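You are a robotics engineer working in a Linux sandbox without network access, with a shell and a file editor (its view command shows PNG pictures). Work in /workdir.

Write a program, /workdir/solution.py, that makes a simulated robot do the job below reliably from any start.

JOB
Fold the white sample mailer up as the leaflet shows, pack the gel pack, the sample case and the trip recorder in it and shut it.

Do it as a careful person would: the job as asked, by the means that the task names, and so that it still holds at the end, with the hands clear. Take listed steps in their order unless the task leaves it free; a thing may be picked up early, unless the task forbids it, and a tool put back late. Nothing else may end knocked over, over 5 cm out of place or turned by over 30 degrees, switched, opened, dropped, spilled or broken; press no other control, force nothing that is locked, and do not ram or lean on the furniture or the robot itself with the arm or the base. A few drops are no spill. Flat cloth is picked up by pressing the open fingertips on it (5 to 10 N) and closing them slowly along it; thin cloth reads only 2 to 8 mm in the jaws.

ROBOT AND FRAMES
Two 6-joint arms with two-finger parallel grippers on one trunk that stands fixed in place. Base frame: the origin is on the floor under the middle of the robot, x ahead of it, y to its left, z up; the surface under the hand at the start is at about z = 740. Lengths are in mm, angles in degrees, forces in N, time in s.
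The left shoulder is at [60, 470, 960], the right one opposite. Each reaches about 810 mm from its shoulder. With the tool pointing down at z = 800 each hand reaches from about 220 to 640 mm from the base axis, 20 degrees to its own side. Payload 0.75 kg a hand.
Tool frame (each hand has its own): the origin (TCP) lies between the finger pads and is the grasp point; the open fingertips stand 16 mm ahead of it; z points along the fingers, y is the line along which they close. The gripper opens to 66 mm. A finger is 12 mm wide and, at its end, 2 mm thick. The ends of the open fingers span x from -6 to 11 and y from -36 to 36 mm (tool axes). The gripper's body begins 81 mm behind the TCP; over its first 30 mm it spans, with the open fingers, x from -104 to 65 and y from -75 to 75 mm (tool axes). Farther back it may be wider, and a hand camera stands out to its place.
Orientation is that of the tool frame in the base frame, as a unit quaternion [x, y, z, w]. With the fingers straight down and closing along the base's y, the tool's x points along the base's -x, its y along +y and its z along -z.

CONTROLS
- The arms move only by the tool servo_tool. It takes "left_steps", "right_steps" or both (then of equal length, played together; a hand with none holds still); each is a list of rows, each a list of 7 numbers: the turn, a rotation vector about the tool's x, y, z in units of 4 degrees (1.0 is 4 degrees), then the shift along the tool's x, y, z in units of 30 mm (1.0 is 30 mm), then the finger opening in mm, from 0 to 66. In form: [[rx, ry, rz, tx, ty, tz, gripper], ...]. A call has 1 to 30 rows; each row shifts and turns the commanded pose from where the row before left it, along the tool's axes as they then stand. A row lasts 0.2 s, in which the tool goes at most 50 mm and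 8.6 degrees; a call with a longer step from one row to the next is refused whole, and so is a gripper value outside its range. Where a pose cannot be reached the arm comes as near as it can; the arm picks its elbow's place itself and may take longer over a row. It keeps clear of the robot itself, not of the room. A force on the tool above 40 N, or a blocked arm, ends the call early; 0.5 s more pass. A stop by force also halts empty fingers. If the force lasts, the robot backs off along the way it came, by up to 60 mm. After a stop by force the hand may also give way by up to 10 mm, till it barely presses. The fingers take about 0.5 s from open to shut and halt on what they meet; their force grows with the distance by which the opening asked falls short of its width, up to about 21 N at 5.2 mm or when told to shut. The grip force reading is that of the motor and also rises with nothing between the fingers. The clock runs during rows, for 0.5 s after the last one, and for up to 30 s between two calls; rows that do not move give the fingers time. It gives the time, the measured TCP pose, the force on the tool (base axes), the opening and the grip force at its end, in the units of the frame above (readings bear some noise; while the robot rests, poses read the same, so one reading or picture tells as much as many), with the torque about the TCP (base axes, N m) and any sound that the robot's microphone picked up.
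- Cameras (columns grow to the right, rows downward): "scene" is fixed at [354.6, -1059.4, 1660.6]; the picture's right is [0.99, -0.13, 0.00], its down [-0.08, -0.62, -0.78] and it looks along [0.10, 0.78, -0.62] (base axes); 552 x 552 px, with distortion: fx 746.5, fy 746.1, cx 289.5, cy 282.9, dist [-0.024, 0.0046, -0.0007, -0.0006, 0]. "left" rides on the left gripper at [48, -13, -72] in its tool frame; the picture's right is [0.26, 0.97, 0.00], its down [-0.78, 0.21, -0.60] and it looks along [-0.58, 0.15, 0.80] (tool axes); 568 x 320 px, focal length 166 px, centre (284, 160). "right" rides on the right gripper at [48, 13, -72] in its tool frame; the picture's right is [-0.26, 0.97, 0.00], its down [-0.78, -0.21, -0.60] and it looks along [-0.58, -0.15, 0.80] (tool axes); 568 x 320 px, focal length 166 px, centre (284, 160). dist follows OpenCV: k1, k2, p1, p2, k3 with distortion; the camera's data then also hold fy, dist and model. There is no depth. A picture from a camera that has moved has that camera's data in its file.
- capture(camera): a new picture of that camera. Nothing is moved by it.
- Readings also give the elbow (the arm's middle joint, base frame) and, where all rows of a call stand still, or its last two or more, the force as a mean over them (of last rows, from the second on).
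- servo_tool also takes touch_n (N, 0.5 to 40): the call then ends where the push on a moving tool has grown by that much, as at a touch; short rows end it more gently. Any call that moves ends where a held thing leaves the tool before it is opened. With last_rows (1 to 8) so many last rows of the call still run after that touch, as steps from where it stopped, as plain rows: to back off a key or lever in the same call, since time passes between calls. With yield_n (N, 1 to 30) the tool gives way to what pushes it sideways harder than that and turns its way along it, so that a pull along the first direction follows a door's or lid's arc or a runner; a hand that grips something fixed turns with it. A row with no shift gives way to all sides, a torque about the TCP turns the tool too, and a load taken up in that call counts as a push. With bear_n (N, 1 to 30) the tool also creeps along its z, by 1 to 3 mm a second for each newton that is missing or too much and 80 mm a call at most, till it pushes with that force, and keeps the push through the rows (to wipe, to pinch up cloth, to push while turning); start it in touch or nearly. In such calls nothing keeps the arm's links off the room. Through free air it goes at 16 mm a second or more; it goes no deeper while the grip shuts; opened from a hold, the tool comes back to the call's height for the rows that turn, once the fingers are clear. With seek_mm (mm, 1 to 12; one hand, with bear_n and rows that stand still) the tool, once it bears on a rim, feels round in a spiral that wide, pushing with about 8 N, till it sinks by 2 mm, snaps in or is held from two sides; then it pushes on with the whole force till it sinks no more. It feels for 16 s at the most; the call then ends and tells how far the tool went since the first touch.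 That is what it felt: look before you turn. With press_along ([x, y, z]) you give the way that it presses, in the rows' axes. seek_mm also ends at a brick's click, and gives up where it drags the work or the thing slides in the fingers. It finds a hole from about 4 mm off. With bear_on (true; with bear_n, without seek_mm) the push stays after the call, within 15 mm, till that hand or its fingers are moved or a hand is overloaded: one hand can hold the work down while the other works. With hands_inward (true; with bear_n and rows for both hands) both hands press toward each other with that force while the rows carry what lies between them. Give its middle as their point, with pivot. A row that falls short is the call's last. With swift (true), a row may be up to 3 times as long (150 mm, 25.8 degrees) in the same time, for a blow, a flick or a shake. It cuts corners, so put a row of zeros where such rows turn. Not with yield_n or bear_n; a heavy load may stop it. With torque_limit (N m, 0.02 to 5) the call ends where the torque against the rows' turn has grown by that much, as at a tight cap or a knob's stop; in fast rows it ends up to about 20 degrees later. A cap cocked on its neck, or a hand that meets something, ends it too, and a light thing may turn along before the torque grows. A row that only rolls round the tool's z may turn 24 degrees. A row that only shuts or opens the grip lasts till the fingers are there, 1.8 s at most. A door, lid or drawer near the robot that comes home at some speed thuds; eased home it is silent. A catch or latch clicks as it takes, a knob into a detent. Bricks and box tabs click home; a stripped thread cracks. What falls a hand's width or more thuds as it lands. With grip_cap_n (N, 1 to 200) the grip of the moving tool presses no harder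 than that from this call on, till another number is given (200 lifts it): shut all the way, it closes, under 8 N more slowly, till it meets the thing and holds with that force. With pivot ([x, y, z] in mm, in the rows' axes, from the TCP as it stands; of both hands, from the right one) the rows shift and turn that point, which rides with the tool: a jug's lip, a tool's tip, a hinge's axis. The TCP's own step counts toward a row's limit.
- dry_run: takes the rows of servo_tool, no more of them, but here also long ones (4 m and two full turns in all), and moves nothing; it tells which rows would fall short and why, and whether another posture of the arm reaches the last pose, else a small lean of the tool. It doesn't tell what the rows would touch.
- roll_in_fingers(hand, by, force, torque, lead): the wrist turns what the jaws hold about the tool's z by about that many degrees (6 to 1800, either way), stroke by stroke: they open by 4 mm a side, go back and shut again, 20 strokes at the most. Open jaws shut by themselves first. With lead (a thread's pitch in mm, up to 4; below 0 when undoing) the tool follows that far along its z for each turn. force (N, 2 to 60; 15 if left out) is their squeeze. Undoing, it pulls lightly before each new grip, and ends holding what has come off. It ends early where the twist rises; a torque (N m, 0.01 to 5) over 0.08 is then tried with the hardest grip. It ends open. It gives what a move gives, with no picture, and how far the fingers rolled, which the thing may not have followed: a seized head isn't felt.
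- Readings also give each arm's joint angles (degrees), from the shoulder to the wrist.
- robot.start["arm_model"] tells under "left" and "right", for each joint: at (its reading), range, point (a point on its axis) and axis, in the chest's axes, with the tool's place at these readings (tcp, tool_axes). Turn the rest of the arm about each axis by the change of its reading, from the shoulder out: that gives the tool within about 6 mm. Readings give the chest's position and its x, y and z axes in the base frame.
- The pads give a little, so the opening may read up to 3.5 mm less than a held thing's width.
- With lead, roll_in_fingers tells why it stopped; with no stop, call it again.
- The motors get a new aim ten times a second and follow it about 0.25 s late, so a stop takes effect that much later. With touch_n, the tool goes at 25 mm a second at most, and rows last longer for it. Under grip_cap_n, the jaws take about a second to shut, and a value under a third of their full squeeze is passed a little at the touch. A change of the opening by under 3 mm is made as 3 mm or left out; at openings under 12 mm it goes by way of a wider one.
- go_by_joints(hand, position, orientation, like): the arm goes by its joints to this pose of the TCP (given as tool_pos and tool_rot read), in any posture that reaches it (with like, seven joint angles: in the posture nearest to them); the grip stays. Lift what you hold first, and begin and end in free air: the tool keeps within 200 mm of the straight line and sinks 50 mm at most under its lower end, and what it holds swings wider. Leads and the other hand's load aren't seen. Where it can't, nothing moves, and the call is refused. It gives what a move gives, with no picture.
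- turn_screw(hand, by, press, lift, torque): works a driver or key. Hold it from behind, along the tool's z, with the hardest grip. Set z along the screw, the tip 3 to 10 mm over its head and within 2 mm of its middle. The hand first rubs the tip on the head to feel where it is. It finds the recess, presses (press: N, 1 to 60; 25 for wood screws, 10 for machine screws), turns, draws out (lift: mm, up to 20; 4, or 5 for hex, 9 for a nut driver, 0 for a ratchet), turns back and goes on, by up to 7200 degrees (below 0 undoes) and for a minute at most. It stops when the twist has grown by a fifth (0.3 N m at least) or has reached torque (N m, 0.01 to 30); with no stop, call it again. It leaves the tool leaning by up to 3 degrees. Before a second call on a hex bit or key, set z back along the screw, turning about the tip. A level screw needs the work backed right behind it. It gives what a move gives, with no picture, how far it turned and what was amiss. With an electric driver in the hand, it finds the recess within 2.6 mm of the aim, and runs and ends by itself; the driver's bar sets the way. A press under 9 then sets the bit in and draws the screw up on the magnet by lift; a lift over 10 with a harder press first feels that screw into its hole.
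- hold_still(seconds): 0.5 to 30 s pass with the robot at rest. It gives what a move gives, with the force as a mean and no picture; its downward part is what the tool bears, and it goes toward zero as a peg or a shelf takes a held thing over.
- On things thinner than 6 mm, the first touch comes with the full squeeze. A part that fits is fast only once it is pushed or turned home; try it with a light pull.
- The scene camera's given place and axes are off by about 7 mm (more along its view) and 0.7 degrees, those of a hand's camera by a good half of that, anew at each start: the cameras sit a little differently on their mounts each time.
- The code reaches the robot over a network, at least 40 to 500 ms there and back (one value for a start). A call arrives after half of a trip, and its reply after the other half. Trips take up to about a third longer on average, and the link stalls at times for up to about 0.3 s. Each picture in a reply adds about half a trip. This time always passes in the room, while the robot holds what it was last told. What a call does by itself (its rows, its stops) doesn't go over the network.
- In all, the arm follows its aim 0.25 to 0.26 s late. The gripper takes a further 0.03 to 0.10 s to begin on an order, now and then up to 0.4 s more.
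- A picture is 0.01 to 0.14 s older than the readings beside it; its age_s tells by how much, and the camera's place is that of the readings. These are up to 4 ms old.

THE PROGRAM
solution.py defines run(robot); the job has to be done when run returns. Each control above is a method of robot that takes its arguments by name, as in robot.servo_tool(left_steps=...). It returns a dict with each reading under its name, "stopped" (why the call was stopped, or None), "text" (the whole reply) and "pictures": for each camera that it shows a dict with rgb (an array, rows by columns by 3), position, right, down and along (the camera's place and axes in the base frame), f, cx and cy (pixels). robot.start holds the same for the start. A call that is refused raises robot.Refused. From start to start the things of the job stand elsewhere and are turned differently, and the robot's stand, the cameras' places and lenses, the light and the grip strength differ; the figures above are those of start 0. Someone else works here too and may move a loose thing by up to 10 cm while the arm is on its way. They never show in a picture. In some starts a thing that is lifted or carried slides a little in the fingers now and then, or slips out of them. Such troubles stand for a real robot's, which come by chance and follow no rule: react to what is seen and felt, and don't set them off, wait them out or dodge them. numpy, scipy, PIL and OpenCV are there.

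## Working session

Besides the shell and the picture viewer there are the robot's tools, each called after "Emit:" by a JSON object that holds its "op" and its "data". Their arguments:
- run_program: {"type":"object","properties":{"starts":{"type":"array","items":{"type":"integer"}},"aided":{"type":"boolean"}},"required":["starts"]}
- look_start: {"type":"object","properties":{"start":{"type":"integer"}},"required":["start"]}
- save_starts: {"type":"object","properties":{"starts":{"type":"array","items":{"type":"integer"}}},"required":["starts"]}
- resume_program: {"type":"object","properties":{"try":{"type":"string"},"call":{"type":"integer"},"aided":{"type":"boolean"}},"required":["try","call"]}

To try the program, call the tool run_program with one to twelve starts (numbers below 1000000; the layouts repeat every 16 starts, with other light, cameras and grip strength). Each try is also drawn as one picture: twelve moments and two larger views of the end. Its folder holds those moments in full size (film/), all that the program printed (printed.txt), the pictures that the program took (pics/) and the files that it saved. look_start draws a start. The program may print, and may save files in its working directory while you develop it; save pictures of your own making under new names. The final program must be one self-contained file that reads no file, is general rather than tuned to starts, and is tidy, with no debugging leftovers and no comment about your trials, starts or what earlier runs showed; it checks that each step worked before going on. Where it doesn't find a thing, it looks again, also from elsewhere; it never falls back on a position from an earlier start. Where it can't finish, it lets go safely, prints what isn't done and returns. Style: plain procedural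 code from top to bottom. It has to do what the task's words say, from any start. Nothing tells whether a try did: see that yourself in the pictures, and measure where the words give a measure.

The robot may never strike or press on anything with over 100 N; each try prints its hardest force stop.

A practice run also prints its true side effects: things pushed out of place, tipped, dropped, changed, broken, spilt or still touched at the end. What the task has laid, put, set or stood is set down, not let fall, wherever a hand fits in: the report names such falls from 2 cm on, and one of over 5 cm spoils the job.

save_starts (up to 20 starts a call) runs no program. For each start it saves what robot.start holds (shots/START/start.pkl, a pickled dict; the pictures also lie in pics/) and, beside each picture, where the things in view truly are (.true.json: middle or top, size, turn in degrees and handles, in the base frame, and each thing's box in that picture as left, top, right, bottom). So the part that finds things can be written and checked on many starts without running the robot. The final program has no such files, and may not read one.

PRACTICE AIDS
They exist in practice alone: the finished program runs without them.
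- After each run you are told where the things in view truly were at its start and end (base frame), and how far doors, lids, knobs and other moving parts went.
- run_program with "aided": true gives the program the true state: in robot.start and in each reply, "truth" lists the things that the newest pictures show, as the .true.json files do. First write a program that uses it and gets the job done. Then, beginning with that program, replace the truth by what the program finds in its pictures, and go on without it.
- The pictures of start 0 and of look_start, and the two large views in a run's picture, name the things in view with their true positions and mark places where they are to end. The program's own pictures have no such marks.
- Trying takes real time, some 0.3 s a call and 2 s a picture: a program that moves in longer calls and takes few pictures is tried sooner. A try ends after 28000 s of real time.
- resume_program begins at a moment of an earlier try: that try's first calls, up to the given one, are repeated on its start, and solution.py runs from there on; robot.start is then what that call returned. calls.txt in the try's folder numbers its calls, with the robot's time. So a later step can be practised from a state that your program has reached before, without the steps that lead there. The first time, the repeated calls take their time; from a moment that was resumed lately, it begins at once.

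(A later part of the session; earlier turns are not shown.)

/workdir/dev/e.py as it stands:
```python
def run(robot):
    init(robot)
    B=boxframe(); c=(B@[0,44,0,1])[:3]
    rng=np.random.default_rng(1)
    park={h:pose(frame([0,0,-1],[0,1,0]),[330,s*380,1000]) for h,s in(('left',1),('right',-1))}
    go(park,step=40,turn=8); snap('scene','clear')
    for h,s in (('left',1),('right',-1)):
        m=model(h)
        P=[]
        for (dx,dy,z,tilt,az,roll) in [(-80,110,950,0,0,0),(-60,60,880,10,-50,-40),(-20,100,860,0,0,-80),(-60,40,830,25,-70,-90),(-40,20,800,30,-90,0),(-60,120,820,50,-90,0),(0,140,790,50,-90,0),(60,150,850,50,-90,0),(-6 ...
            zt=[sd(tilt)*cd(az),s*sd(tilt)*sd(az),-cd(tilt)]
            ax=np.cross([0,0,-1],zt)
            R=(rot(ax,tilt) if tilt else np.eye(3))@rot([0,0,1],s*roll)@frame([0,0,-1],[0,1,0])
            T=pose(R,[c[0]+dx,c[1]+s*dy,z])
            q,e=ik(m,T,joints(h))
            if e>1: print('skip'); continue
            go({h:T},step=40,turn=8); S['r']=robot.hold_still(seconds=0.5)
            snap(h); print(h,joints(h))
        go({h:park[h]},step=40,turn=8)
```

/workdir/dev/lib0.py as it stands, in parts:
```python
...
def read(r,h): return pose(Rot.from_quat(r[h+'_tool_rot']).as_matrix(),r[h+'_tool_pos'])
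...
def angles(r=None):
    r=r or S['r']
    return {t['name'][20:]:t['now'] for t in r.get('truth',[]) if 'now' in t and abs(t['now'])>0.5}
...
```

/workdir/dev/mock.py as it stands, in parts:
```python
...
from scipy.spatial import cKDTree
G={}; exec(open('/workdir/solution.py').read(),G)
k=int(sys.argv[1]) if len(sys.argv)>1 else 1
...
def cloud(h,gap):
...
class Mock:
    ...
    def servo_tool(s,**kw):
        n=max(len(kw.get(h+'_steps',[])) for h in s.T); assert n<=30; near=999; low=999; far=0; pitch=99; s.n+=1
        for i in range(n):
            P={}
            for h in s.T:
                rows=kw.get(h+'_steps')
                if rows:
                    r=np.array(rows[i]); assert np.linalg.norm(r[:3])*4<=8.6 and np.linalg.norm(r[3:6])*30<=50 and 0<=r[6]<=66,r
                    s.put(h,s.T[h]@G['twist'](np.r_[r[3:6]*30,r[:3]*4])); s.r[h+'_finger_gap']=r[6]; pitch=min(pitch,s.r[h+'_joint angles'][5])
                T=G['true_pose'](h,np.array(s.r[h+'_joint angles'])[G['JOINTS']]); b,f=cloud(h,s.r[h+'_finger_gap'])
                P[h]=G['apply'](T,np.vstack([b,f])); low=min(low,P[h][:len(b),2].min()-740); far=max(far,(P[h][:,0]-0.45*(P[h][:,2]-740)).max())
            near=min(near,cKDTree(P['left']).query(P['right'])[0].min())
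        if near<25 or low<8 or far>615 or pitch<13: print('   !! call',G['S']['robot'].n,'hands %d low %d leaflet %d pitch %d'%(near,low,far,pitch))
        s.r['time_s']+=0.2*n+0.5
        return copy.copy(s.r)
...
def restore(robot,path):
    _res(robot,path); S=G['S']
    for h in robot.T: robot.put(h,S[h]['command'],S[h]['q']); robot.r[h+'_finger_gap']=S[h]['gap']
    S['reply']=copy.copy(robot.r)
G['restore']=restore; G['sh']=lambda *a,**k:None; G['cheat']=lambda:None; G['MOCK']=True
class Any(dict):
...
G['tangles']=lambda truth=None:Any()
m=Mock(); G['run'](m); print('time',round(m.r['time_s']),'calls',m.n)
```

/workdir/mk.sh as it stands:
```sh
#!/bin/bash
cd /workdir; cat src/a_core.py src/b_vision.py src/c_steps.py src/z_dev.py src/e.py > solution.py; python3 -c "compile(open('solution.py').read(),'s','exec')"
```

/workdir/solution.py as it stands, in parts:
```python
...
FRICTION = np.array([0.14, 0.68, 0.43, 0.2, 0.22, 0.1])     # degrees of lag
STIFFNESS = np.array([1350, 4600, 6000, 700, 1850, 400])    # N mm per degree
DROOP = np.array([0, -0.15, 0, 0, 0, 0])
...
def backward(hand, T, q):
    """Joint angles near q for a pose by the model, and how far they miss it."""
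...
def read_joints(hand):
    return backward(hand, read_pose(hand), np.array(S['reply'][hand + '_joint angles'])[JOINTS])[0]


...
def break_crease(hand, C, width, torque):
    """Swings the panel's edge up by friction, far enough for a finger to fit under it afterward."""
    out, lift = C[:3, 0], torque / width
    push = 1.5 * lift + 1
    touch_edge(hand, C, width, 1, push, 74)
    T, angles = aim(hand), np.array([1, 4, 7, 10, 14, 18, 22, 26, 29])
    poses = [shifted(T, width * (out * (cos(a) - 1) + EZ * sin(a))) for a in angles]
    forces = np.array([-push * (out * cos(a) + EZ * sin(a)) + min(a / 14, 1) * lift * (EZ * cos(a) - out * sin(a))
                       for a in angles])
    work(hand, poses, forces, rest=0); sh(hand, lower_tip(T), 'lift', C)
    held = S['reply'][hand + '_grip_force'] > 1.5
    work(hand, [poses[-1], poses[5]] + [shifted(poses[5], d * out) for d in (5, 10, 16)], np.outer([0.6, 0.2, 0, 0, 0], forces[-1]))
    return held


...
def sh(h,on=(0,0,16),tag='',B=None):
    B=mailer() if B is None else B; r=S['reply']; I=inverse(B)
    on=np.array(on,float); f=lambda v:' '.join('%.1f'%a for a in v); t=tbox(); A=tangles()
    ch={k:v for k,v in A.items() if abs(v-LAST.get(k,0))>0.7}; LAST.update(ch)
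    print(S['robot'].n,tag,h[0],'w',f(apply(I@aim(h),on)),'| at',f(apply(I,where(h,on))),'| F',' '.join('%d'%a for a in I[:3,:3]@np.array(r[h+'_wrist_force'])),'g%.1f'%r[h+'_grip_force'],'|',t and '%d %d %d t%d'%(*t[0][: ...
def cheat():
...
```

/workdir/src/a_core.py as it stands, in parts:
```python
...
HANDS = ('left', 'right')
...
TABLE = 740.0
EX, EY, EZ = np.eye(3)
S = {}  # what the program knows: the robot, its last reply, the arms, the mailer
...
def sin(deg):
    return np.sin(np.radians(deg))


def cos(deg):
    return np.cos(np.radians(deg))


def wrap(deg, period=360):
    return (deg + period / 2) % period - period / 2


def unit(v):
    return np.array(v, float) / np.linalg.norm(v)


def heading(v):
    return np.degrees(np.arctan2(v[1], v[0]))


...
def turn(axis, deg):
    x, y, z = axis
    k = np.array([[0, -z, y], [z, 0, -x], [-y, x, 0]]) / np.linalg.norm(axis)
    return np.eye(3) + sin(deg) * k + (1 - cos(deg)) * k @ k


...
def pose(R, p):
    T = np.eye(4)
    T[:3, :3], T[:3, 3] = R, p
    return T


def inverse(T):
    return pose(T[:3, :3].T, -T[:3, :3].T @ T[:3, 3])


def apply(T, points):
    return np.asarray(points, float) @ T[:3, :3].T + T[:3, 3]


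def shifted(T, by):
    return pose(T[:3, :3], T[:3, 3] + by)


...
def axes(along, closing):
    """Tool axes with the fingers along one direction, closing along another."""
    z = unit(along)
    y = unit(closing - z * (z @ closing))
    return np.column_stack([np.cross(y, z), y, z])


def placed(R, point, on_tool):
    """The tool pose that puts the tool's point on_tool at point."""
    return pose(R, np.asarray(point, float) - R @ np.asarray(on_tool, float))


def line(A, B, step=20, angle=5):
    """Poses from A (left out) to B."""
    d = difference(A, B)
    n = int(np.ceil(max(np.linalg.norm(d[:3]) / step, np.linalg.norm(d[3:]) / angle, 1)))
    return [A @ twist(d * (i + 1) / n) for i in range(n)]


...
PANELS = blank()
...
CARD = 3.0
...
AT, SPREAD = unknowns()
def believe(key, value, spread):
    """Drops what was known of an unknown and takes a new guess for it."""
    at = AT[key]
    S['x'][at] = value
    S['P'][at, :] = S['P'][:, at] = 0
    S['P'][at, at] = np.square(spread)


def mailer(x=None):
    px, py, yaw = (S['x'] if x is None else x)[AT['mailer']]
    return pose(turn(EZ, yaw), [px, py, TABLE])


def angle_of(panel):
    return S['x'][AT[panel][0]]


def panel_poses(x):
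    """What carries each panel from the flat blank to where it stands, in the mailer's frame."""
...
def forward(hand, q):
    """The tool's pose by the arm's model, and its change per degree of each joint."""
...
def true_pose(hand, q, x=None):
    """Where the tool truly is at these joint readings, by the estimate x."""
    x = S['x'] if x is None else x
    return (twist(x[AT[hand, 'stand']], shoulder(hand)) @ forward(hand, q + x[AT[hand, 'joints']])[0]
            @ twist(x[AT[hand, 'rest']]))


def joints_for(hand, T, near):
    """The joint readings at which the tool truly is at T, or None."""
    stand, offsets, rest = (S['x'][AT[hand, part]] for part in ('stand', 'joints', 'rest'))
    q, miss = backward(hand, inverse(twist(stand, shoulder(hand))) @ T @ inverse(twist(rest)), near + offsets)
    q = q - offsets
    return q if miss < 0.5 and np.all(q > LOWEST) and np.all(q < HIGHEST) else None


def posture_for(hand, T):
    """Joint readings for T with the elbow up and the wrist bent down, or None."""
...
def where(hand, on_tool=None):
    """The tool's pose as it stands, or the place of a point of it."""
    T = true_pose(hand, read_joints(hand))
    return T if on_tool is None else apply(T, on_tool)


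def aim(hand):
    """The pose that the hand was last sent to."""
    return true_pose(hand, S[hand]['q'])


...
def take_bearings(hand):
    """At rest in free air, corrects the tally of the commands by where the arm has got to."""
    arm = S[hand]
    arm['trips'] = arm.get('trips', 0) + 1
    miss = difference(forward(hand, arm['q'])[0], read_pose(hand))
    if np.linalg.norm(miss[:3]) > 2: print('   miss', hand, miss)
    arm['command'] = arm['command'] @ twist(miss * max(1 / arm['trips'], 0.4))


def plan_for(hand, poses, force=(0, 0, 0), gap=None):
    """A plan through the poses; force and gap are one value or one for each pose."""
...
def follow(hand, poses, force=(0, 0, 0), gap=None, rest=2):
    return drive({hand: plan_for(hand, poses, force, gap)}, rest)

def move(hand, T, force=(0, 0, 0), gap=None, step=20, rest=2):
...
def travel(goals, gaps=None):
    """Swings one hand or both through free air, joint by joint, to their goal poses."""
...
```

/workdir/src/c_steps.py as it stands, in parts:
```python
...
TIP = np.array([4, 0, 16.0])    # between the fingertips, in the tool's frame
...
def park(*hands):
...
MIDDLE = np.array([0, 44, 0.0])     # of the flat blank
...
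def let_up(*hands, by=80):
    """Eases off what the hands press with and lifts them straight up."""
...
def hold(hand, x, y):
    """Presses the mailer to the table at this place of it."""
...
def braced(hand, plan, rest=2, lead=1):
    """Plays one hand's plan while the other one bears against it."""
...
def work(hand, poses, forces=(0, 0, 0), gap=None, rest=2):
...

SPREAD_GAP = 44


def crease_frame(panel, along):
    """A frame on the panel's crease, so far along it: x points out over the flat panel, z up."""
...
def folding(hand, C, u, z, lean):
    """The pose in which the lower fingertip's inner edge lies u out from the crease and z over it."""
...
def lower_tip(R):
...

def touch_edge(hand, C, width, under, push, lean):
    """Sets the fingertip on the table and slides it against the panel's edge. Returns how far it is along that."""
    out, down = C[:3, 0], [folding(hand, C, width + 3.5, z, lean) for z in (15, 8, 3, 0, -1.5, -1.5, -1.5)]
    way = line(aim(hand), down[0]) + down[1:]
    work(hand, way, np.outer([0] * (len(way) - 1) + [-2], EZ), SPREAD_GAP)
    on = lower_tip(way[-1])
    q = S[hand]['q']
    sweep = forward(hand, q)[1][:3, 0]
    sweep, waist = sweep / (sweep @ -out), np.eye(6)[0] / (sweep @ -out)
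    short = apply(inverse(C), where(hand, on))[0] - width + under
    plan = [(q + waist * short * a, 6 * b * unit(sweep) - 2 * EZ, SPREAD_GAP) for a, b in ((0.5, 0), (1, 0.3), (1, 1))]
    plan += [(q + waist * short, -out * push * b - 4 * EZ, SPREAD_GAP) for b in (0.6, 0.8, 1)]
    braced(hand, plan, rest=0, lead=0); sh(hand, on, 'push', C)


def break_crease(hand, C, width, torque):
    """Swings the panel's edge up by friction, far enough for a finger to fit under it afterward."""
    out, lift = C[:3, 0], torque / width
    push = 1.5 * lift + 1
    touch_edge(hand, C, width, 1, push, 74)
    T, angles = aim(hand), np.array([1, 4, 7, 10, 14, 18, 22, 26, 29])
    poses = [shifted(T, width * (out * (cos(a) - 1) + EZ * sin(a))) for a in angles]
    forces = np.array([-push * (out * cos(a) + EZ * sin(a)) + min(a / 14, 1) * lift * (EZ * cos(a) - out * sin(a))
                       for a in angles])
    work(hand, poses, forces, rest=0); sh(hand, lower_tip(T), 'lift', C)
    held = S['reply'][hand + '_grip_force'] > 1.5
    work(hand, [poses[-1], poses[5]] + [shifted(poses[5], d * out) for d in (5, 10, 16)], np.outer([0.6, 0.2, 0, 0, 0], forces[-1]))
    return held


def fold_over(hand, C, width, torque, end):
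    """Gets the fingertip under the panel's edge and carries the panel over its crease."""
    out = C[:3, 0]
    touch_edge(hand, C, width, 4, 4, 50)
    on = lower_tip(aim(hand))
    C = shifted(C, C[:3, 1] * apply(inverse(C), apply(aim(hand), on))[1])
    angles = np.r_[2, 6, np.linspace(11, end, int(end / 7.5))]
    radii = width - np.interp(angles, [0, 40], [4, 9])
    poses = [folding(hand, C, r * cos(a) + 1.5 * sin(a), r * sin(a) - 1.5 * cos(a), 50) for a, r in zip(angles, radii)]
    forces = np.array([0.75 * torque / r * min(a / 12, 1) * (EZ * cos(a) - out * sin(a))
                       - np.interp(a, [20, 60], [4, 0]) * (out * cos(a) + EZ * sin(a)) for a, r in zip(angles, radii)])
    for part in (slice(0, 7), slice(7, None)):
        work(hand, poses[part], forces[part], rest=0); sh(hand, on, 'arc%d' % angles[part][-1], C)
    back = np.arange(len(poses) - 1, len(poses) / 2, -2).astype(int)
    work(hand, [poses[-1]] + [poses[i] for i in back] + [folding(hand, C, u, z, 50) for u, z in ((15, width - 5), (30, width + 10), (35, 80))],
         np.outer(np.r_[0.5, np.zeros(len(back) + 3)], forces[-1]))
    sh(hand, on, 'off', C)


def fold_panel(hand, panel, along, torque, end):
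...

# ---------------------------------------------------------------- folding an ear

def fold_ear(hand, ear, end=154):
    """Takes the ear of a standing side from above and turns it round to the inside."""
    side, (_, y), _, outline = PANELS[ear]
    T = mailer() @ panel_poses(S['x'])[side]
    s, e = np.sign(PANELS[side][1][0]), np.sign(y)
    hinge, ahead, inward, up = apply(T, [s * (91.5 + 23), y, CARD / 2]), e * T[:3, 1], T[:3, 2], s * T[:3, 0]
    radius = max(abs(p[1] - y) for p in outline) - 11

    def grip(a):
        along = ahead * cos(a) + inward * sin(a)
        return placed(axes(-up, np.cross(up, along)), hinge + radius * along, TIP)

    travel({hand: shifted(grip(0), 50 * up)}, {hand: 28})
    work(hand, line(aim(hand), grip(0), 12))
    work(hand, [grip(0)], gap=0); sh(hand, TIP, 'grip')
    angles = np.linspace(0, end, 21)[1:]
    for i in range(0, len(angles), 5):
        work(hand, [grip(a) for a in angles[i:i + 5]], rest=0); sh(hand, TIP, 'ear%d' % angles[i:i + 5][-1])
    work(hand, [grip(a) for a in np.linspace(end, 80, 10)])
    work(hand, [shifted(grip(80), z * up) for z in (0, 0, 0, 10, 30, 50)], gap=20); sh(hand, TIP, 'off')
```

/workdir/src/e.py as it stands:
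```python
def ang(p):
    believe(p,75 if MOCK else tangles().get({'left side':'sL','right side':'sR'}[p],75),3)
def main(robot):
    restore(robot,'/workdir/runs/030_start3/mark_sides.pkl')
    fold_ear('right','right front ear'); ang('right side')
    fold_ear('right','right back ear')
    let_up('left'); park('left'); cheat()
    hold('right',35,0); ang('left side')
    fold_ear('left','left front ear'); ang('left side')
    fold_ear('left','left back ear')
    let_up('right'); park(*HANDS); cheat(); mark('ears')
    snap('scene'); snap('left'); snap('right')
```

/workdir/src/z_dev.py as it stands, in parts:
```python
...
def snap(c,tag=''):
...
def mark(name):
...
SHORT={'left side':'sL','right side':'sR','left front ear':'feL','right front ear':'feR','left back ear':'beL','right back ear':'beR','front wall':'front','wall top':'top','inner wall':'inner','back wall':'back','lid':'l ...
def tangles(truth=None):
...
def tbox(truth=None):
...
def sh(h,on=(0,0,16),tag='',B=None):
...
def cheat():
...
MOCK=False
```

View /workdir/v/a.png

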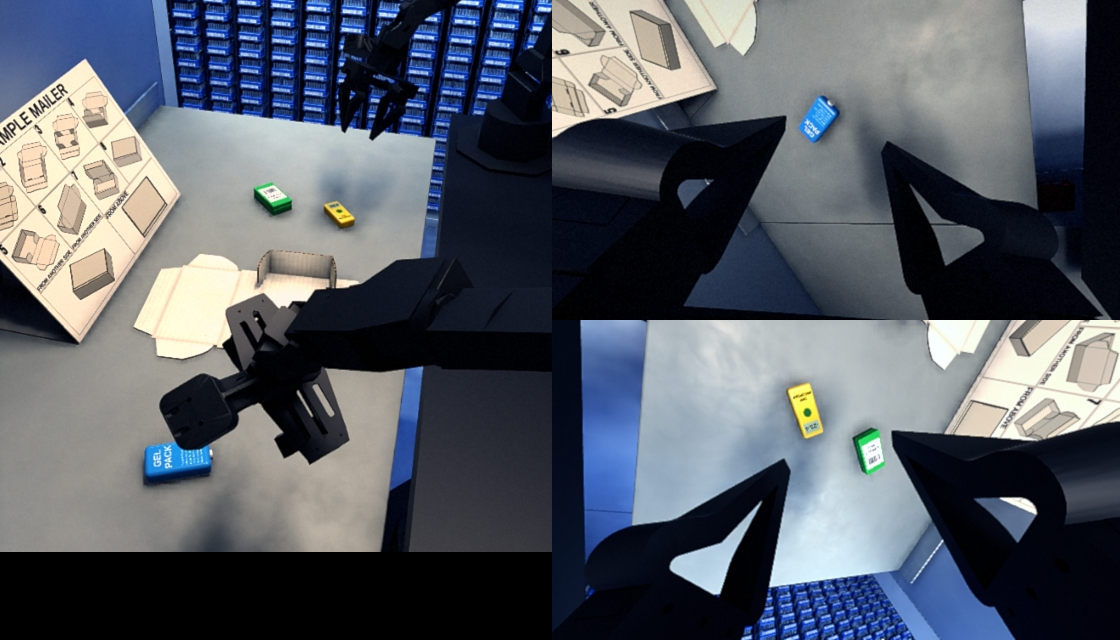

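```bash
cd /workdir; python3 - <<'E'
s=open('src/c_steps.py').read()
i=s.index('def touch_edge'); j=s.index('def break_crease')
s=s[:i]+'''def touch_edge(hand, C, width, under, push, lean):
    """Sets the fingertip on the table and swings it, by the waist alone, against the panel's edge."""
    out, T = C[:3, 0], folding(hand, C, width - under, -1.5, lean)
    q = plan_for(hand, line(aim(hand), T))[-1][0]
    sweep = forward(hand, q)[1][:3, 0]
    sweep, waist = sweep / (sweep @ -out), np.eye(6)[0] / (sweep @ -out)
    landing = true_pose(hand, q - waist * (under + 3.5))
    way = line(aim(hand), shifted(landing, 16 * EZ)) + [shifted(landing, z * EZ) for z in (9, 4, 1, 0, 0, 0)]
    work(hand, way, np.outer([0] * (len(way) - 1) + [-2], EZ), SPREAD_GAP)
    on, q = lower_tip(T), S[hand]['q']
    short = apply(inverse(C), where(hand, on))[0] - width + under
    plan = [(q + waist * short * a, 6 * b * unit(sweep) - 2 * EZ, SPREAD_GAP) for a, b in ((0.5, 0), (1, 0.3), (1, 1))]
    plan += [(q + waist * short, -out * push * b - 4 * EZ, SPREAD_GAP) for b in (0.6, 0.8, 1)]
    braced(hand, plan, rest=0, lead=0); sh(hand, on, 'push', C)


'''+s[j:]
s=s.replace("""    C = shifted(C, C[:3, 1] * apply(inverse(C), apply(aim(hand), on))[1])
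""","")
s=s.replace("""    angles = np.linspace(0, end, 21)[1:]
    for i in range(0, len(angles), 5):
        work(hand, [grip(a) for a in angles[i:i + 5]], rest=0); sh(hand, TIP, 'ear%d' % angles[i:i + 5][-1])
""","""    work(hand, [grip(a) for a in np.linspace(0, end, 21)[1:]]); sh(hand, TIP, 'ear')
""")
s=s.replace("; sh(hand, TIP, 'grip')","")
s+='''

# ---------------------------------------------------------------- turning the half-folded mailer

def carry_by_side(hand, side, goal):
    """Takes a standing side from above, and sets the mailer down at goal."""
    s, T = np.sign(PANELS[side][1][0]), panel_poses(S['x'])[side]
    up, B = s * T[:3, 0], mailer()
    swing = wrap(heading(goal[:3, 0]) - heading(B[:3, 0]))
    shares = np.linspace(0, 1, int(max(abs(swing) / 5, np.linalg.norm(goal[:3, 3] - B[:3, 3]) / 12, 2)) + 1)
    middles = apply(B, MIDDLE), apply(goal, MIDDLE)
    places = [placed(turn(EZ, swing * k) @ B[:3, :3], middles[0] * (1 - k) + middles[1] * k, MIDDLE) for k in shares]
    grips = [placed(axes(-up, sign * T[:3, 2]), apply(T, [s * (91.5 + 15), 10, CARD / 2]), TIP) for sign in (1, -1)]
    grip = min(grips, key=lambda G: strain(hand, [P @ G for P in places]))
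    travel({hand: shifted(B @ grip, 55 * B[:3, :3] @ up)}, {hand: 28})
    move(hand, B @ grip, step=12)
    follow(hand, [B @ grip], gap=0); sh(hand, TIP, 'grip')
    follow(hand, [shifted(P @ grip, 2 * EZ) for P in places] + [goal @ grip]); sh(hand, TIP, 'carried')
    moved = where(hand) @ inverse(grip)
    follow(hand, [shifted(goal @ grip, z * goal[:3, :3] @ up) for z in (0, 0, 0, 10, 30, 55)], gap=24)
    believe('mailer', [*moved[:2, 3], heading(moved[:3, 0])], [6, 6, 4])


def strain(hand, poses):
    """How far the wrist rolls from its middle on the way through the poses."""
    q, worst = posture_for(hand, poses[0]), 0
    for T in poses:
        q = None if q is None else joints_for(hand, T, q)
        worst = max(worst, 999 if q is None else abs(q[5]))
    return worst
'''
open('src/c_steps.py','w').write(s)
open('src/e.py','w').write('''LONG={v:k.replace('lid wing','wing').replace('lid flap','flap') for k,v in SHORT.items()}
def angs(**kw):
    for k,v in {**({} if MOCK else tangles()),**(kw if MOCK else {})}.items(): believe(LONG[k],v,2)
def main(robot):
    restore(robot,'/workdir/runs/031_start3/mark_ears.pkl')
    for e in ('left front ear','left back ear','right front ear','right back ear'): believe(e,79,2)
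    hold('right',35,160)
    fold_panel('left','left wing',162,260,174); angs(wL=90)
    let_up('right'); park('right'); cheat()
    hold('left',-35,160)
    fold_panel('right','right wing',162,260,174); angs(wR=90)
    let_up('left'); park('left'); cheat(); mark('wings')
    carry_by_side('right','right side',pose(np.eye(3),[390,-45,TABLE])); print(S['x'][AT['mailer']],tbox())
    park('right'); cheat(); mark('B')
    snap('scene')
''')
E
./mk.sh; python3 dev/mock.py 3
```

```text
   !! call 106 hands 311 low -5 leaflet 578 pitch 26
   !! call 107 hands 97 low 2 leaflet 577 pitch 34
   !! call 108 hands 71 low 2 leaflet 612 pitch 27
   !! call 109 hands 11 low 2 leaflet 609 pitch 26
   !! call 110 hands 1 low 5 leaflet 579 pitch 26
   !! call 111 hands 33 low -5 leaflet 600 pitch 27
   !! call 112 hands 98 low 2 leaflet 621 pitch 27
   !! call 113 hands 80 low 2 leaflet 616 pitch 26
   !! call 114 hands 45 low 3 leaflet 605 pitch 27
   !! call 115 hands 24 low -5 leaflet 622 pitch 27
   !! call 116 hands 46 low 1 leaflet 616 pitch 27
   !! call 117 hands 99 low -19 leaflet 581 pitch 27
   !! call 120 hands 321 low 1 leaflet 572 pitch 28
EXC Trouble('the right hand does not reach [561. -95. 761.]') [('main', 1028), ('fold_panel', 903), ('break_crease', 871), ('touch_edge', 854), ('plan_for', 356)]
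time 47 calls 17
```

```bash
cd /workdir; python3 - <<'E'
s=open('dev/mock.py').read()
i=s.index("                T=G['true_pose']"); j=s.index("        s.r['time_s']+=")
s=s[:i]+"        if pitch<12: print('   !! call',G['S']['robot'].n,'pitch %d'%pitch)\n"+s[j:]
s=s.replace("m=Mock();","""_drive=G['drive']
def drive(plans,rest=2,lead=1):
    S=G['S']; near=low=999; far=0; plat=999
    for i in range(max(map(len,plans.values()))):
        P={}
        for h in G['HANDS']:
            q,_,gap=plans[h][min(i,len(plans[h])-1)] if h in plans else (S[h]['q'],0,S[h]['gap'])
            b,f=cloud(h,gap); P[h]=G['apply'](G['true_pose'](h,q),np.vstack([b,f])); low=min(low,P[h][:len(b),2].min()-740); far=max(far,(P[h][:,0]-0.45*(P[h][:,2]-740)).max())
            plat=min(plat,np.maximum(P[h][:,0]-180,P[h][:,2]-850).min())
        near=min(near,cKDTree(P['left']).query(P['right'])[0].min())
    if near<25 or low<27 or far>612 or plat<15: print('   !! call',S['robot'].n+1,sys._getframe(1).f_code.co_name,'hands %d low %d leaflet %d platform %d'%(near,low,far,plat))
    return _drive(plans,rest,lead)
G['drive']=drive
m=Mock();""")
s=s.replace("S['reply']=copy.copy(robot.r)","S['reply']=copy.copy(robot.r)\n_tb=G['take_bearings']; G['take_bearings']=lambda h:None")
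open('dev/mock.py','w').write(s)
s=open('src/e.py').read()
s=s.replace("    hold('right',35,160)","    angs(); carry_by_side('right','right side',pose(turn(EZ,-90),[360,0,TABLE])); print(S['x'][AT['mailer']],tbox()); cheat()\n    hold('right',35,160)").replace('160)','155)').replace("',162,","',160,")
open('src/e.py','w').write(s)
E
./mk.sh; python3 dev/mock.py 3
```

```text
[360.4   0.4 -90. ] ([391.0, -35.0, 741.0], -17.0, 0)
   !! call 122 let_up hands 94 low 15 leaflet 568 platform 230
   !! call 136 let_up hands 94 low 15 leaflet 568 platform 230
MARK wings 137
EXC Trouble('the right hand does not reach [476. -65. 773.]') [('main', 1031), ('carry_by_side', 944), ('follow', 362), ('plan_for', 356)]
time 89 calls 36
```

```bash
cd /workdir; python3 - <<'E'
s=open('src/e.py').read()
s=s.replace("let_up('left'); park('left'); cheat(); mark('wings')","let_up('left'); park('right'); cheat(); mark('wings')")
s=s.replace("carry_by_side('right','right side',pose(np.eye(3)","carry_by_side('left','left side',pose(np.eye(3)").replace("park('right'); cheat(); mark('B')","park('left'); cheat(); mark('B')")
open('src/e.py','w').write(s)
E
./mk.sh; python3 dev/mock.py 3
```

```text
[360.4   0.4 -90. ] ([391.0, -35.0, 741.0], -17.0, 0)
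   !! call 122 let_up hands 94 low 15 leaflet 568 platform 230
   !! call 136 let_up hands 94 low 15 leaflet 568 platform 230
MARK wings 137
   !! call 142 follow hands 126 low 77 leaflet 395 platform -1
   !! call 143 follow hands 108 low 77 leaflet 298 platform 4
[390.2 -45.5  -0. ] ([391.0, -35.0, 741.0], -17.0, 0)
MARK B 144
time 109 calls 40
```

Emit:
{"op": "resume_program", "data": {"try": "031_start3", "call": 104, "aided": true}}

```text
start 3: the program ran to its end; ended at 377 s after 41 calls; force stops 0; side effects: none; picture: runs/032_start3/film.png
truly, at the start (base frame, mm): white sample mailer middle [391.0, -35.0, 741.0], turned -17.0 degrees; gel pack middle [458.0, 293.0, 751.0], turned -65.0 degrees; white sample mailer inside top [391.0, -33.0, 743.0], turned -17.0 degrees; sample case middle [498.0, -301.0, 752.0], turned 46.0 degrees; trip recorder middle [362.0, -284.0, 749.0], turned -139.0 degrees; white sample mailer left back ear middle [305.0, 72.0, 741.0], turned to 0.0 degrees (shut 90.0, open 0.0); white sample mailer inner wall middle [354.0, -157.0, 741.0], turned to 0.0 degrees (shut 90.0, open 0.0); white sample mailer left lid wing middle [337.0, 142.0, 741.0], turned to 0.0 degrees (shut 90.0, open 0.0); white sample mailer wall top middle [361.0, -134.0, 741.0], turned to -0.0 degrees (shut 90.0, open 0.0); white sample mailer back wall middle [413.0, 40.0, 741.0], turned to -0.0 degrees (shut 90.0, open 0.0); white sample mailer front wall middle [368.0, -110.0, 741.0], turned to -0.0 degrees (shut 90.0, open 0.0); white sample mailer lid middle [434.0, 110.0, 741.0], turned to -0.0 degrees (shut 90.0, open 0.0); white sample mailer left side middle [282.0, -2.0, 741.0], turned to 0.0 degrees (shut 90.0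, open 0.0); white sample mailer right front ear middle [476.0, -144.0, 741.0], turned to -0.0 degrees (shut 90.0, open 0.0); white sample mailer lid flap middle [454.0, 176.0, 741.0], turned to 0.0 degrees (shut 90.0, open 0.0); white sample mailer left front ear middle [259.0, -79.0, 741.0], turned to -0.0 degrees (shut 90.0, open 0.0)
truly, at the end (base frame, mm): white sample mailer middle [393.0, -47.0, 741.0], turned 0.0 degrees; gel pack middle [458.0, 293.0, 751.0], turned -65.0 degrees; white sample mailer inside top [393.0, -46.0, 743.0], turned 0.0 degrees; sample case middle [498.0, -301.0, 752.0], turned 46.0 degrees; trip recorder middle [362.0, -284.0, 749.0], turned -139.0 degrees; white sample mailer inner wall middle [394.0, -175.0, 742.0], turned to -0.0 degrees (shut 90.0, open 0.0); white sample mailer lid flap middle [392.0, 172.0, 742.0], turned to 0.6 degrees (shut 90.0, open 0.0); white sample mailer wall top middle [394.0, -151.0, 742.0], turned to 0.0 degrees (shut 90.0, open 0.0); white sample mailer left front ear middle [321.0, -106.0, 770.0], turned to 79.5 degrees (shut 90.0, open 0.0); white sample mailer front wall middle [394.0, -126.0, 742.0], turned to 0.4 degrees (shut 90.0, open 0.0); white sample mailer left lid wing middle [290.0, 106.0, 742.0], turned to 0.3 degrees (shut 90.0, open 0.0); white sample mailer lid middle [393.0, 104.0, 742.0], turned to 0.1 degrees (shut 90.0, open 0.0); white sample mailer right front ear middle [466.0, -105.0, 770.0], turned to 79.5 degrees (shut 90.0, open 0.0); white sample mailer right lid wing middle [492.0, 107.0, 751.0], turned to 37.8 degrees (shut 90.0, open 0.0); white sample mailer left side middle [295.0, -48.0, 762.0], turned to 72.5 degrees (shut 90.0, open 0.0); white sample mailer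 back wall middle [393.0, 31.0, 742.0], turned to 0.0 degrees (shut 90.0, open 0.0)
truly, parts that move: white sample mailer left back ear turns from 90 (shut) to 0 (open) degrees: 0 at the start, -4 to 153 on the way, 78.4 at the end; white sample mailer inner wall turns from 90 (shut) to 0 (open) degrees: 0 at the start, 0 to 0 on the way, -0 at the end; white sample mailer left lid wing turns from 90 (shut) to 0 (open) degrees: 0 at the start, 0 to 13.6 on the way, 0.3 at the end; white sample mailer wall top turns from 90 (shut) to 0 (open) degrees: -0 at the start, -0 to -0 on the way, 0 at the end; white sample mailer back wall turns from 90 (shut) to 0 (open) degrees: -0 at the start, -0.1 to 0.2 on the way, 0 at the end; white sample mailer front wall turns from 90 (shut) to 0 (open) degrees: -0 at the start, -0 to 0.4 on the way, 0.4 at the end; white sample mailer lid turns from 90 (shut) to 0 (open) degrees: -0 at the start, -0.1 to 0.1 on the way, 0.1 at the end; white sample mailer left side turns from 90 (shut) to 0 (open) degrees: 0 at the start, 0 to 74 on the way, 72.5 at the end
107 grip r w 95.7 10.0 15.9 | at 96.1 10.6 16.2 | F 3 -6 0 g25.5 | 387 -6 -85 t0 sR=73 beR=78 feR=80 beL=79 feL=80
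108 carried r w 87.9 -24.5 15.9 | at 89.1 -21.4 15.6 | F 0 0 0 g25.0 | 363 -1 -90 t0 
[363.9  -0.8 -90.3] ([363.0, -1.0, 741.0], -90.0, 0)
   miss right [-1.5 -1.4  1.6  0.2 -0.2  0.4]
111 hold r w 33.6 156.0 4.0 | at 33.6 156.1 2.5 | F -2 2 21 g19.9 | 363 -1 -90 t0 sL=73
   miss left [ 0.2  2.   1.6  0.1  0.5 -0.2]
114 push l w 33.9 0.2 -1.5 | at 32.3 0.3 -0.1 | F 8 -5 8 g5.2 | 363 -1 -90 t0 
115 lift l w 29.5 0.2 15.6 | at 31.3 0.4 8.0 | F 19 5 -3 g7.2 | 363 -1 -90 t0 wL=14
118 push l w 31.4 -0.1 -1.5 | at 38.2 -5.4 0.5 | F 6 -1 8 g0.0 | 363 -1 -90 t0 wL=1
119 arc40 l w 20.9 0.0 15.9 | at -4.3 16.0 19.9 | F -1 0 -6 g0.1 | 363 -1 -90 t0 
120 arc174 l w -25.9 0.0 4.2 | at -31.8 9.5 2.5 | F 11 16 19 g0.0 | 363 -1 -90 t0 
121 off l w 35.0 0.0 80.0 | at 35.6 1.3 73.4 | F -1 -1 -3 g0.1 | 363 -1 -90 t0 
   miss right [-0.9  1.3 -1.3 -0.7  0.1 -0.1]
   miss left [ 0.1  2.3  2.1 -0.3  0.1  0.3]
125 hold l w -33.6 156.0 4.0 | at -34.2 156.1 3.6 | F -2 -3 20 g19.4 | 363 -1 -90 t0 
   miss right [ 0.8  0.1  3.1  0.1  0.7 -0.1]
128 push r w 34.5 0.2 -1.5 | at 34.5 2.2 -0.5 | F 6 8 6 g4.3 | 363 -1 -90 t0 
129 lift r w 30.1 0.2 15.6 | at 33.4 1.5 7.1 | F 14 1 -4 g5.9 | 363 -1 -90 t0 wR=12
132 push r w 31.8 0.5 -1.5 | at 35.8 4.2 -0.0 | F 6 0 7 g0.1 | 363 -1 -90 t0 
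133 arc40 r w 20.9 -0.0 15.9 | at 32.4 5.9 11.1 | F 9 0 -7 g4.7 | 364 -1 -90 t0 wR=14
134 arc174 r w -25.9 -0.0 4.2 | at -33.1 -8.4 1.4 | F 10 -17 16 g0.1 | 366 -3 -88 t0 wR=38
135 off r w 35.0 -0.0 80.0 | at 35.8 -1.0 73.4 | F -3 8 -3 g0.0 | 366 -3 -88 t0 
MARK wings 137
   miss left [-0.7 -2.3  2.5  0.2  0.   0. ]
141 grip l w -95.9 10.0 15.9 | at -95.5 11.5 16.4 | F 2 1 0 g25.7 | 366 -4 -88 t0 
142 carried l w 28.5 -73.4 15.9 | at 29.8 -70.9 15.9 | F 9 1 1 g25.1 | 393 -47 0 t0 sL=72
[392.7 -46.1   0. ] ([393.0, -47.0, 741.0], 0.0, 0)
   miss left [ 0.5 -1.  -2.5  1.   0.  -0.2]
MARK B 144
```

```bash
cd /workdir; cat > dev/frc.py <<'E'
import sys,pickle
exec(open('/workdir/solution.py').read())
run_,hand=sys.argv[1],sys.argv[2]; calls=list(map(int,sys.argv[3:]))
REC,st=pickle.load(open(glob.glob('/workdir/runs/%s_*/rec.pkl'%run_)[0],'rb')); S.update(st)
for r in REC:
    if r['n'] in calls:
        S['reply']=r['r']; q=read_joints(hand); qc=backward(hand,r['cmd'][hand],q)[0]
        J=forward(hand,q)[1]; d=qc-q-DROOP
        print(r['n'],'dq',np.array2string(d,precision=2),'reading',r['r'][hand+'_wrist_force'],r['r'][hand+'_torque'],'g',r['r'][hand+'_grip_force'])
        A=np.degrees(J[:3].T)/STIFFNESS[:,None]
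        W=1/FRICTION
        print('    F(no friction)',np.linalg.lstsq(A*W[:,None],d*W,rcond=None)[0],' deg per N', np.array2string(A.T,precision=2).replace('\n',''))
E
python3 dev/frc.py 032 left 113 114 115; python3 dev/frc.py 032 right 128 129;  python3 dev/frc.py 029 left 39 40 45
```

```text
113 dq [-0.03  0.32  0.28  0.02 -0.49 -0.5 ] reading [-13.2, 8.3, 3.9] [-0.14, -0.17, 0.11] g 0.1
    F(no friction) [ 4.  -3.  -4.1]  deg per N [[-0.27 -0.04 -0.04 -0.1  -0.1   0.  ] [-0.35  0.02  0.03 -0.21  0.04  0.  ] [-0.   -0.13 -0.05  0.06 -0.01 -0.  ]]
114 dq [ 4.15  0.    0.59  2.07 -1.12 -0.28] reading [5.4, 8.4, 8.4] [0.77, 0.26, -0.15] g 5.2
    F(no friction) [  5.  -15.8 -10.8]  deg per N [[-0.27 -0.04 -0.04 -0.11 -0.1   0.  ] [-0.35  0.02  0.03 -0.21  0.04  0.  ] [-0.   -0.13 -0.05  0.07 -0.01 -0.  ]]
115 dq [ 5.42 -0.96 -0.61  2.07 -0.38  0.57] reading [-5.8, 19.0, -3.3] [0.01, -0.13, 0.01] g 7.2
    F(no friction) [ -2.  -13.7  -9.2]  deg per N [[-0.27 -0.03 -0.04 -0.11 -0.1   0.  ] [-0.35  0.02  0.03 -0.21  0.05  0.  ] [-0.   -0.13 -0.05  0.07 -0.01 -0.  ]]
128 dq [ 4.36  0.1   0.33  2.17 -0.6  -0.08] reading [8.6, -6.1, 6.5] [-0.66, 0.27, 0.17] g 4.3
    F(no friction) [ 1.1 13.3 -6.9]  deg per N [[-0.27 -0.04 -0.04 -0.1  -0.1   0.  ] [ 0.35 -0.02 -0.03  0.21 -0.04 -0.  ] [ 0.   -0.13 -0.05  0.07 -0.01 -0.  ]]
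129 dq [ 5.64 -0.98 -0.96  2.01  0.15  0.98] reading [1.2, -14.4, -4.1] [-0.18, -0.23, 0.06] g 5.9
    F(no friction) [-5.9 11.2 -6.5]  deg per N [[-0.27 -0.03 -0.04 -0.1  -0.1   0.  ] [ 0.35 -0.02 -0.03  0.21 -0.04 -0.  ] [ 0.   -0.13 -0.05  0.07 -0.01 -0.  ]]
39 dq [ 1.83  0.29 -0.52  0.89 -1.04  0.  ] reading [2.2, 7.9, 1.9] [0.44, 0.16, -0.22] g 4.8
    F(no friction) [  5.3 -14.  -12.1]  deg per N [[-0.27 -0.03 -0.05 -0.08 -0.1   0.  ] [-0.23  0.03  0.05 -0.13  0.05  0.  ] [-0.   -0.1  -0.04  0.04 -0.02 -0.  ]]
40 dq [ 2.34 -1.13 -1.33  1.14 -0.96 -0.53] reading [-1.6, 9.9, -7.7] [0.1, -0.14, 0.09] g 4.7
    F(no friction) [  2.6 -12.9  -1.8]  deg per N [[-0.27 -0.03 -0.05 -0.09 -0.09  0.  ] [-0.23  0.03  0.05 -0.14  0.05  0.  ] [-0.   -0.1  -0.04  0.04 -0.02 -0.  ]]
45 dq [ 1.02  0.98 -1.18 -0.38  0.19  0.48] reading [-5.2, 9.9, 2.7] [-0.04, 0.18, -0.05] g 1.2
    F(no friction) [-1.1 -3.  -5.7]  deg per N [[-0.29 -0.03 -0.05  0.05 -0.1   0.  ] [-0.23  0.02  0.04 -0.09 -0.04  0.  ] [-0.   -0.11 -0.05  0.08  0.02 -0.  ]]
```

```bash
cd /workdir; python3 - <<'E'
s=open('src/c_steps.py').read()
i=s.index('def touch_edge'); j=s.index('# ---------------------------------------------------------------- folding an ear')
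s=s[:i]+'''def touch_edge(hand, C, width, under, push, lean):
    """Sets the fingertip on the table and swings it, by the waist alone, against the panel's edge."""
    out, T = C[:3, 0], folding(hand, C, width - under, -1.5, lean)
    q = plan_for(hand, line(aim(hand), T))[-1][0]
    sweep = forward(hand, q)[1][:3, 0]
    sweep, waist = sweep / (sweep @ -out), np.eye(6)[0] / (sweep @ -out)
    landing = true_pose(hand, q - waist * (under + 3.5))
    way = line(aim(hand), shifted(landing, 16 * EZ)) + [shifted(landing, z * EZ) for z in (9, 4, 1, 0, 0, 0)]
    work(hand, way, np.outer([0] * (len(way) - 1) + [-2], EZ), SPREAD_GAP)
    u, _, z = apply(inverse(C), where(hand, lower_tip(T)))
    q, short = joints_for(hand, shifted(landing, max(z + 1.5, 0) * EZ), S[hand]['q']), u - width + under
    plan = [(q + waist * short * a, 6 * b * unit(sweep) - EZ, SPREAD_GAP) for a, b in ((0.5, 0), (1, 0.3), (1, 1))]
    plan += [(q + waist * short, -out * push * b - 0.3 * push * EZ, SPREAD_GAP) for b in (0.6, 0.8, 1)]
    braced(hand, plan, rest=0, lead=0); sh(hand, lower_tip(T), 'push', C)


def break_crease(hand, C, width):
    """Swings the panel's edge up by friction, far enough for a finger to fit under it afterward."""
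    out, lift = C[:3, 0], CREASE_TORQUE / width
    touch_edge(hand, C, width, 1, 1.5 * lift + 1, 74)
    up, on = EZ * cos(13) - out * sin(13), lower_tip(aim(hand))
    start, force = where(hand, on), lift * up - (1.5 * lift + 1) * (out * cos(13) + EZ * sin(13))
    rise = short = 0.44 * width
    for _ in range(4):
        shares = np.linspace(0, 1, int(short / 2.5) + 2)
        work(hand, [shifted(aim(hand), short * k * up) for k in shares],
             [S[hand]['force'] + min(2 * k, 1) * (force - S[hand]['force']) for k in shares], rest=0)
        sh(hand, on, 'lift', C)
        short = rise - (where(hand, on) - start) @ up
        if short < 1.5 or S['reply'][hand + '_grip_force'] < 1.5:
            break
    T = where(hand)
    work(hand, [shifted(T, d * out - z * up) for d, z in ((0, 0), (0, 4), (5, 4), (10, 4), (16, 4))],
         np.outer([0.6, 0.2, 0, 0, 0], force))


def fold_over(hand, C, width, start, end):
    """Gets the fingertip under the panel's edge and carries the panel over its crease."""
    out = C[:3, 0]
    angles = np.r_[2, 6, np.linspace(11, end, int(end / 7.5))]
    radii = width - np.interp(angles + start, [0, 40], [4, 9])
    poses = [folding(hand, C, r * cos(a) + 1.5 * sin(a), r * sin(a) - 1.5 * cos(a), 50) for a, r in zip(angles, radii)]
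    forces = np.array([0.75 * CREASE_TORQUE / r * np.clip((a + 20 - start) / 32, 0, 1) * (EZ * cos(a) - out * sin(a))
                       - np.interp(a + 3 * start, [20, 60], [4, 0]) * (out * cos(a) + EZ * sin(a))
                       for a, r in zip(angles, radii)])
    if start < 15:
        touch_edge(hand, C, width, 4, 7, 50)
    else:
        work(hand, line(aim(hand), folding(hand, C, width + 8, 4, 50), 12))
    for part in (slice(0, 7), slice(7, None)):
        work(hand, poses[part], forces[part], rest=0); sh(hand, lower_tip(poses[0]), 'arc%d' % angles[part][-1], C)
    back = poses[:len(poses) // 2:-2] + [folding(hand, C, u, z, 50) for u, z in ((15, width - 5), (30, width + 10), (35, 80))]
    work(hand, poses[-1:] + back, np.outer(np.arange(len(back) + 1) == 0, forces[-1] / 2)); sh(hand, tag='off')


def fold_panel(hand, panel, along, end):
    C, width = crease_frame(panel, along)
    travel({hand: folding(hand, C, width + 10, 70, 74)}, {hand: SPREAD_GAP})
    if angle_of(panel) < 15:
        break_crease(hand, C, width)
    fold_over(hand, C, width, angle_of(panel), end)


'''+s[j:]
s=s.replace("SPREAD_GAP = 44\n","SPREAD_GAP = 44\nCREASE_TORQUE = 260     # N mm\n")
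s=s.replace("apply(T, [s * (91.5 + 15), 10, CARD / 2])","apply(T, [s * (91.5 + 15), 10, CARD / 2])")
open('src/c_steps.py','w').write(s)
s=open('src/e.py').read()
i=s.index('def main')
s=s[:i]+'''def main(robot):
    restore(robot,'/workdir/runs/031_start3/mark_ears.pkl')
    for e in ('left front ear','left back ear','right front ear','right back ear'): believe(e,79,2)
    angs(); carry_by_side('right','right side',pose(turn(EZ,-90),[360,0,TABLE])); cheat()
    hold('right',35,155)
    fold_panel('left','left wing',160,174); angs(wL=90)
    let_up('right'); park('right'); cheat()
    hold('left',-35,155)
    fold_panel('right','right wing',160,174); angs(wR=90)
    let_up('left'); park('right'); cheat(); mark('wings')
    carry_by_side('left','left side',pose(np.eye(3),[420,-45,TABLE])); print(S['x'][AT['mailer']],tbox())
    cheat(); mark('B')
    hold('right',0,125)
    fold_panel('left','flap',0,174); angs(flap=90)
    let_up('right'); park(*HANDS); cheat(); mark('flap')
    snap('scene')
'''
open('src/e.py','w').write(s)
s=open('src/a_core.py').read().replace("np.linalg.norm(miss[:3]) > 2:","np.linalg.norm(miss[:3]) > 4:")
open('src/a_core.py','w').write(s)
E
./mk.sh; python3 dev/mock.py 3
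```

```text
   !! call 116 braced hands 15 low 43 leaflet 552 platform 237
   !! call 122 let_up hands 94 low 15 leaflet 568 platform 230
   !! call 130 braced hands 14 low 43 leaflet 552 platform 237
   !! call 136 let_up hands 94 low 15 leaflet 568 platform 230
MARK wings 137
[420.2 -45.5  -0. ] ([391.0, -35.0, 741.0], -17.0, 0)
MARK B 143
   !! call 144 travel hands 7 low 105 leaflet 434 platform 29
   !! call 145 press_down hands 0 low 35 leaflet 465 platform 29
   !! call 146 travel hands 0 low 35 leaflet 465 platform 29
   !! call 147 braced hands 18 low 35 leaflet 497 platform 159
   !! call 148 braced hands 15 low 35 leaflet 495 platform 159
   !! call 149 braced hands 11 low 35 leaflet 494 platform 159
   !! call 150 braced hands 2 low 35 leaflet 467 platform 159
   !! call 151 braced hands 23 low 32 leaflet 509 platform 159
   !! call 154 braced hands 16 low 35 leaflet 502 platform 159
   !! call 155 braced hands 16 low 35 leaflet 502 platform 159
   !! call 156 let_up hands 64 low 4 leaflet 476 platform 151
MARK flap 157
time 142 calls 53
```

```bash
cd /workdir; sed -i 's/^SPREAD_GAP = 44/SPREAD_GAP = 28/' src/c_steps.py; sed -i "s/hold('right',35,155)/hold('right',45,155)/; s/hold('left',-35,155)/hold('left',-45,155)/; s/cheat(); mark('B')/park('left'); cheat(); mark('B')/; s/hold('right',0,125)/hold('right',-10,130)/; s/'flap',0,174/'flap',10,174/" src/e.py; ./mk.sh; python3 dev/mock.py 3
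```

```text
   !! call 117 braced hands 58 low 27 leaflet 612 platform 238
   !! call 122 let_up hands 114 low 18 leaflet 571 platform 229
   !! call 131 braced hands 57 low 27 leaflet 612 platform 238
   !! call 136 let_up hands 114 low 18 leaflet 571 platform 230
MARK wings 137
[420.2 -45.5  -0. ] ([391.0, -35.0, 741.0], -17.0, 0)
MARK B 144
   !! call 149 braced hands 21 low 36 leaflet 506 platform 150
   !! call 150 braced hands 17 low 36 leaflet 505 platform 150
   !! call 151 braced hands 0 low 36 leaflet 478 platform 150
   !! call 152 braced hands 23 low 27 leaflet 521 platform 150
   !! call 155 braced hands 17 low 33 leaflet 515 platform 150
   !! call 156 braced hands 17 low 33 leaflet 515 platform 150
   !! call 157 let_up hands 79 low 5 leaflet 481 platform 142
MARK flap 158
time 146 calls 54
```

```bash
cd /workdir; python3 - <<'E'
s=open('dev/mock.py').read()
s=s.replace("    return _drive(plans,rest,lead)\n","""    ok=_drive(plans,rest,lead); r=S['reply']
    for h in G['HANDS']:
        T=G['forward'](h,S[h]['q'])[0]; r[h+'_tool_pos']=list(T[:3,3]); r[h+'_tool_rot']=list(G['Rotation'].from_matrix(T[:3,:3]).as_quat())
    return ok
""").replace("low<27 or far>612","low<25 or far>615")
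open('dev/mock.py','w').write(s)
E
sed -i "s/hold('right',-10,130)/hold('right',-10,125)/" src/e.py; ./mk.sh; python3 dev/mock.py 3
```

```text
MARK wings 137
[420. -45.  -0.] ([391.0, -35.0, 741.0], -17.0, 0)
MARK B 144
   !! call 150 braced hands 21 low 37 leaflet 505 platform 150
   !! call 151 braced hands 21 low 37 leaflet 500 platform 150
   !! call 155 braced hands 20 low 33 leaflet 514 platform 150
   !! call 156 braced hands 20 low 33 leaflet 514 platform 150
MARK flap 158
time 147 calls 54
```

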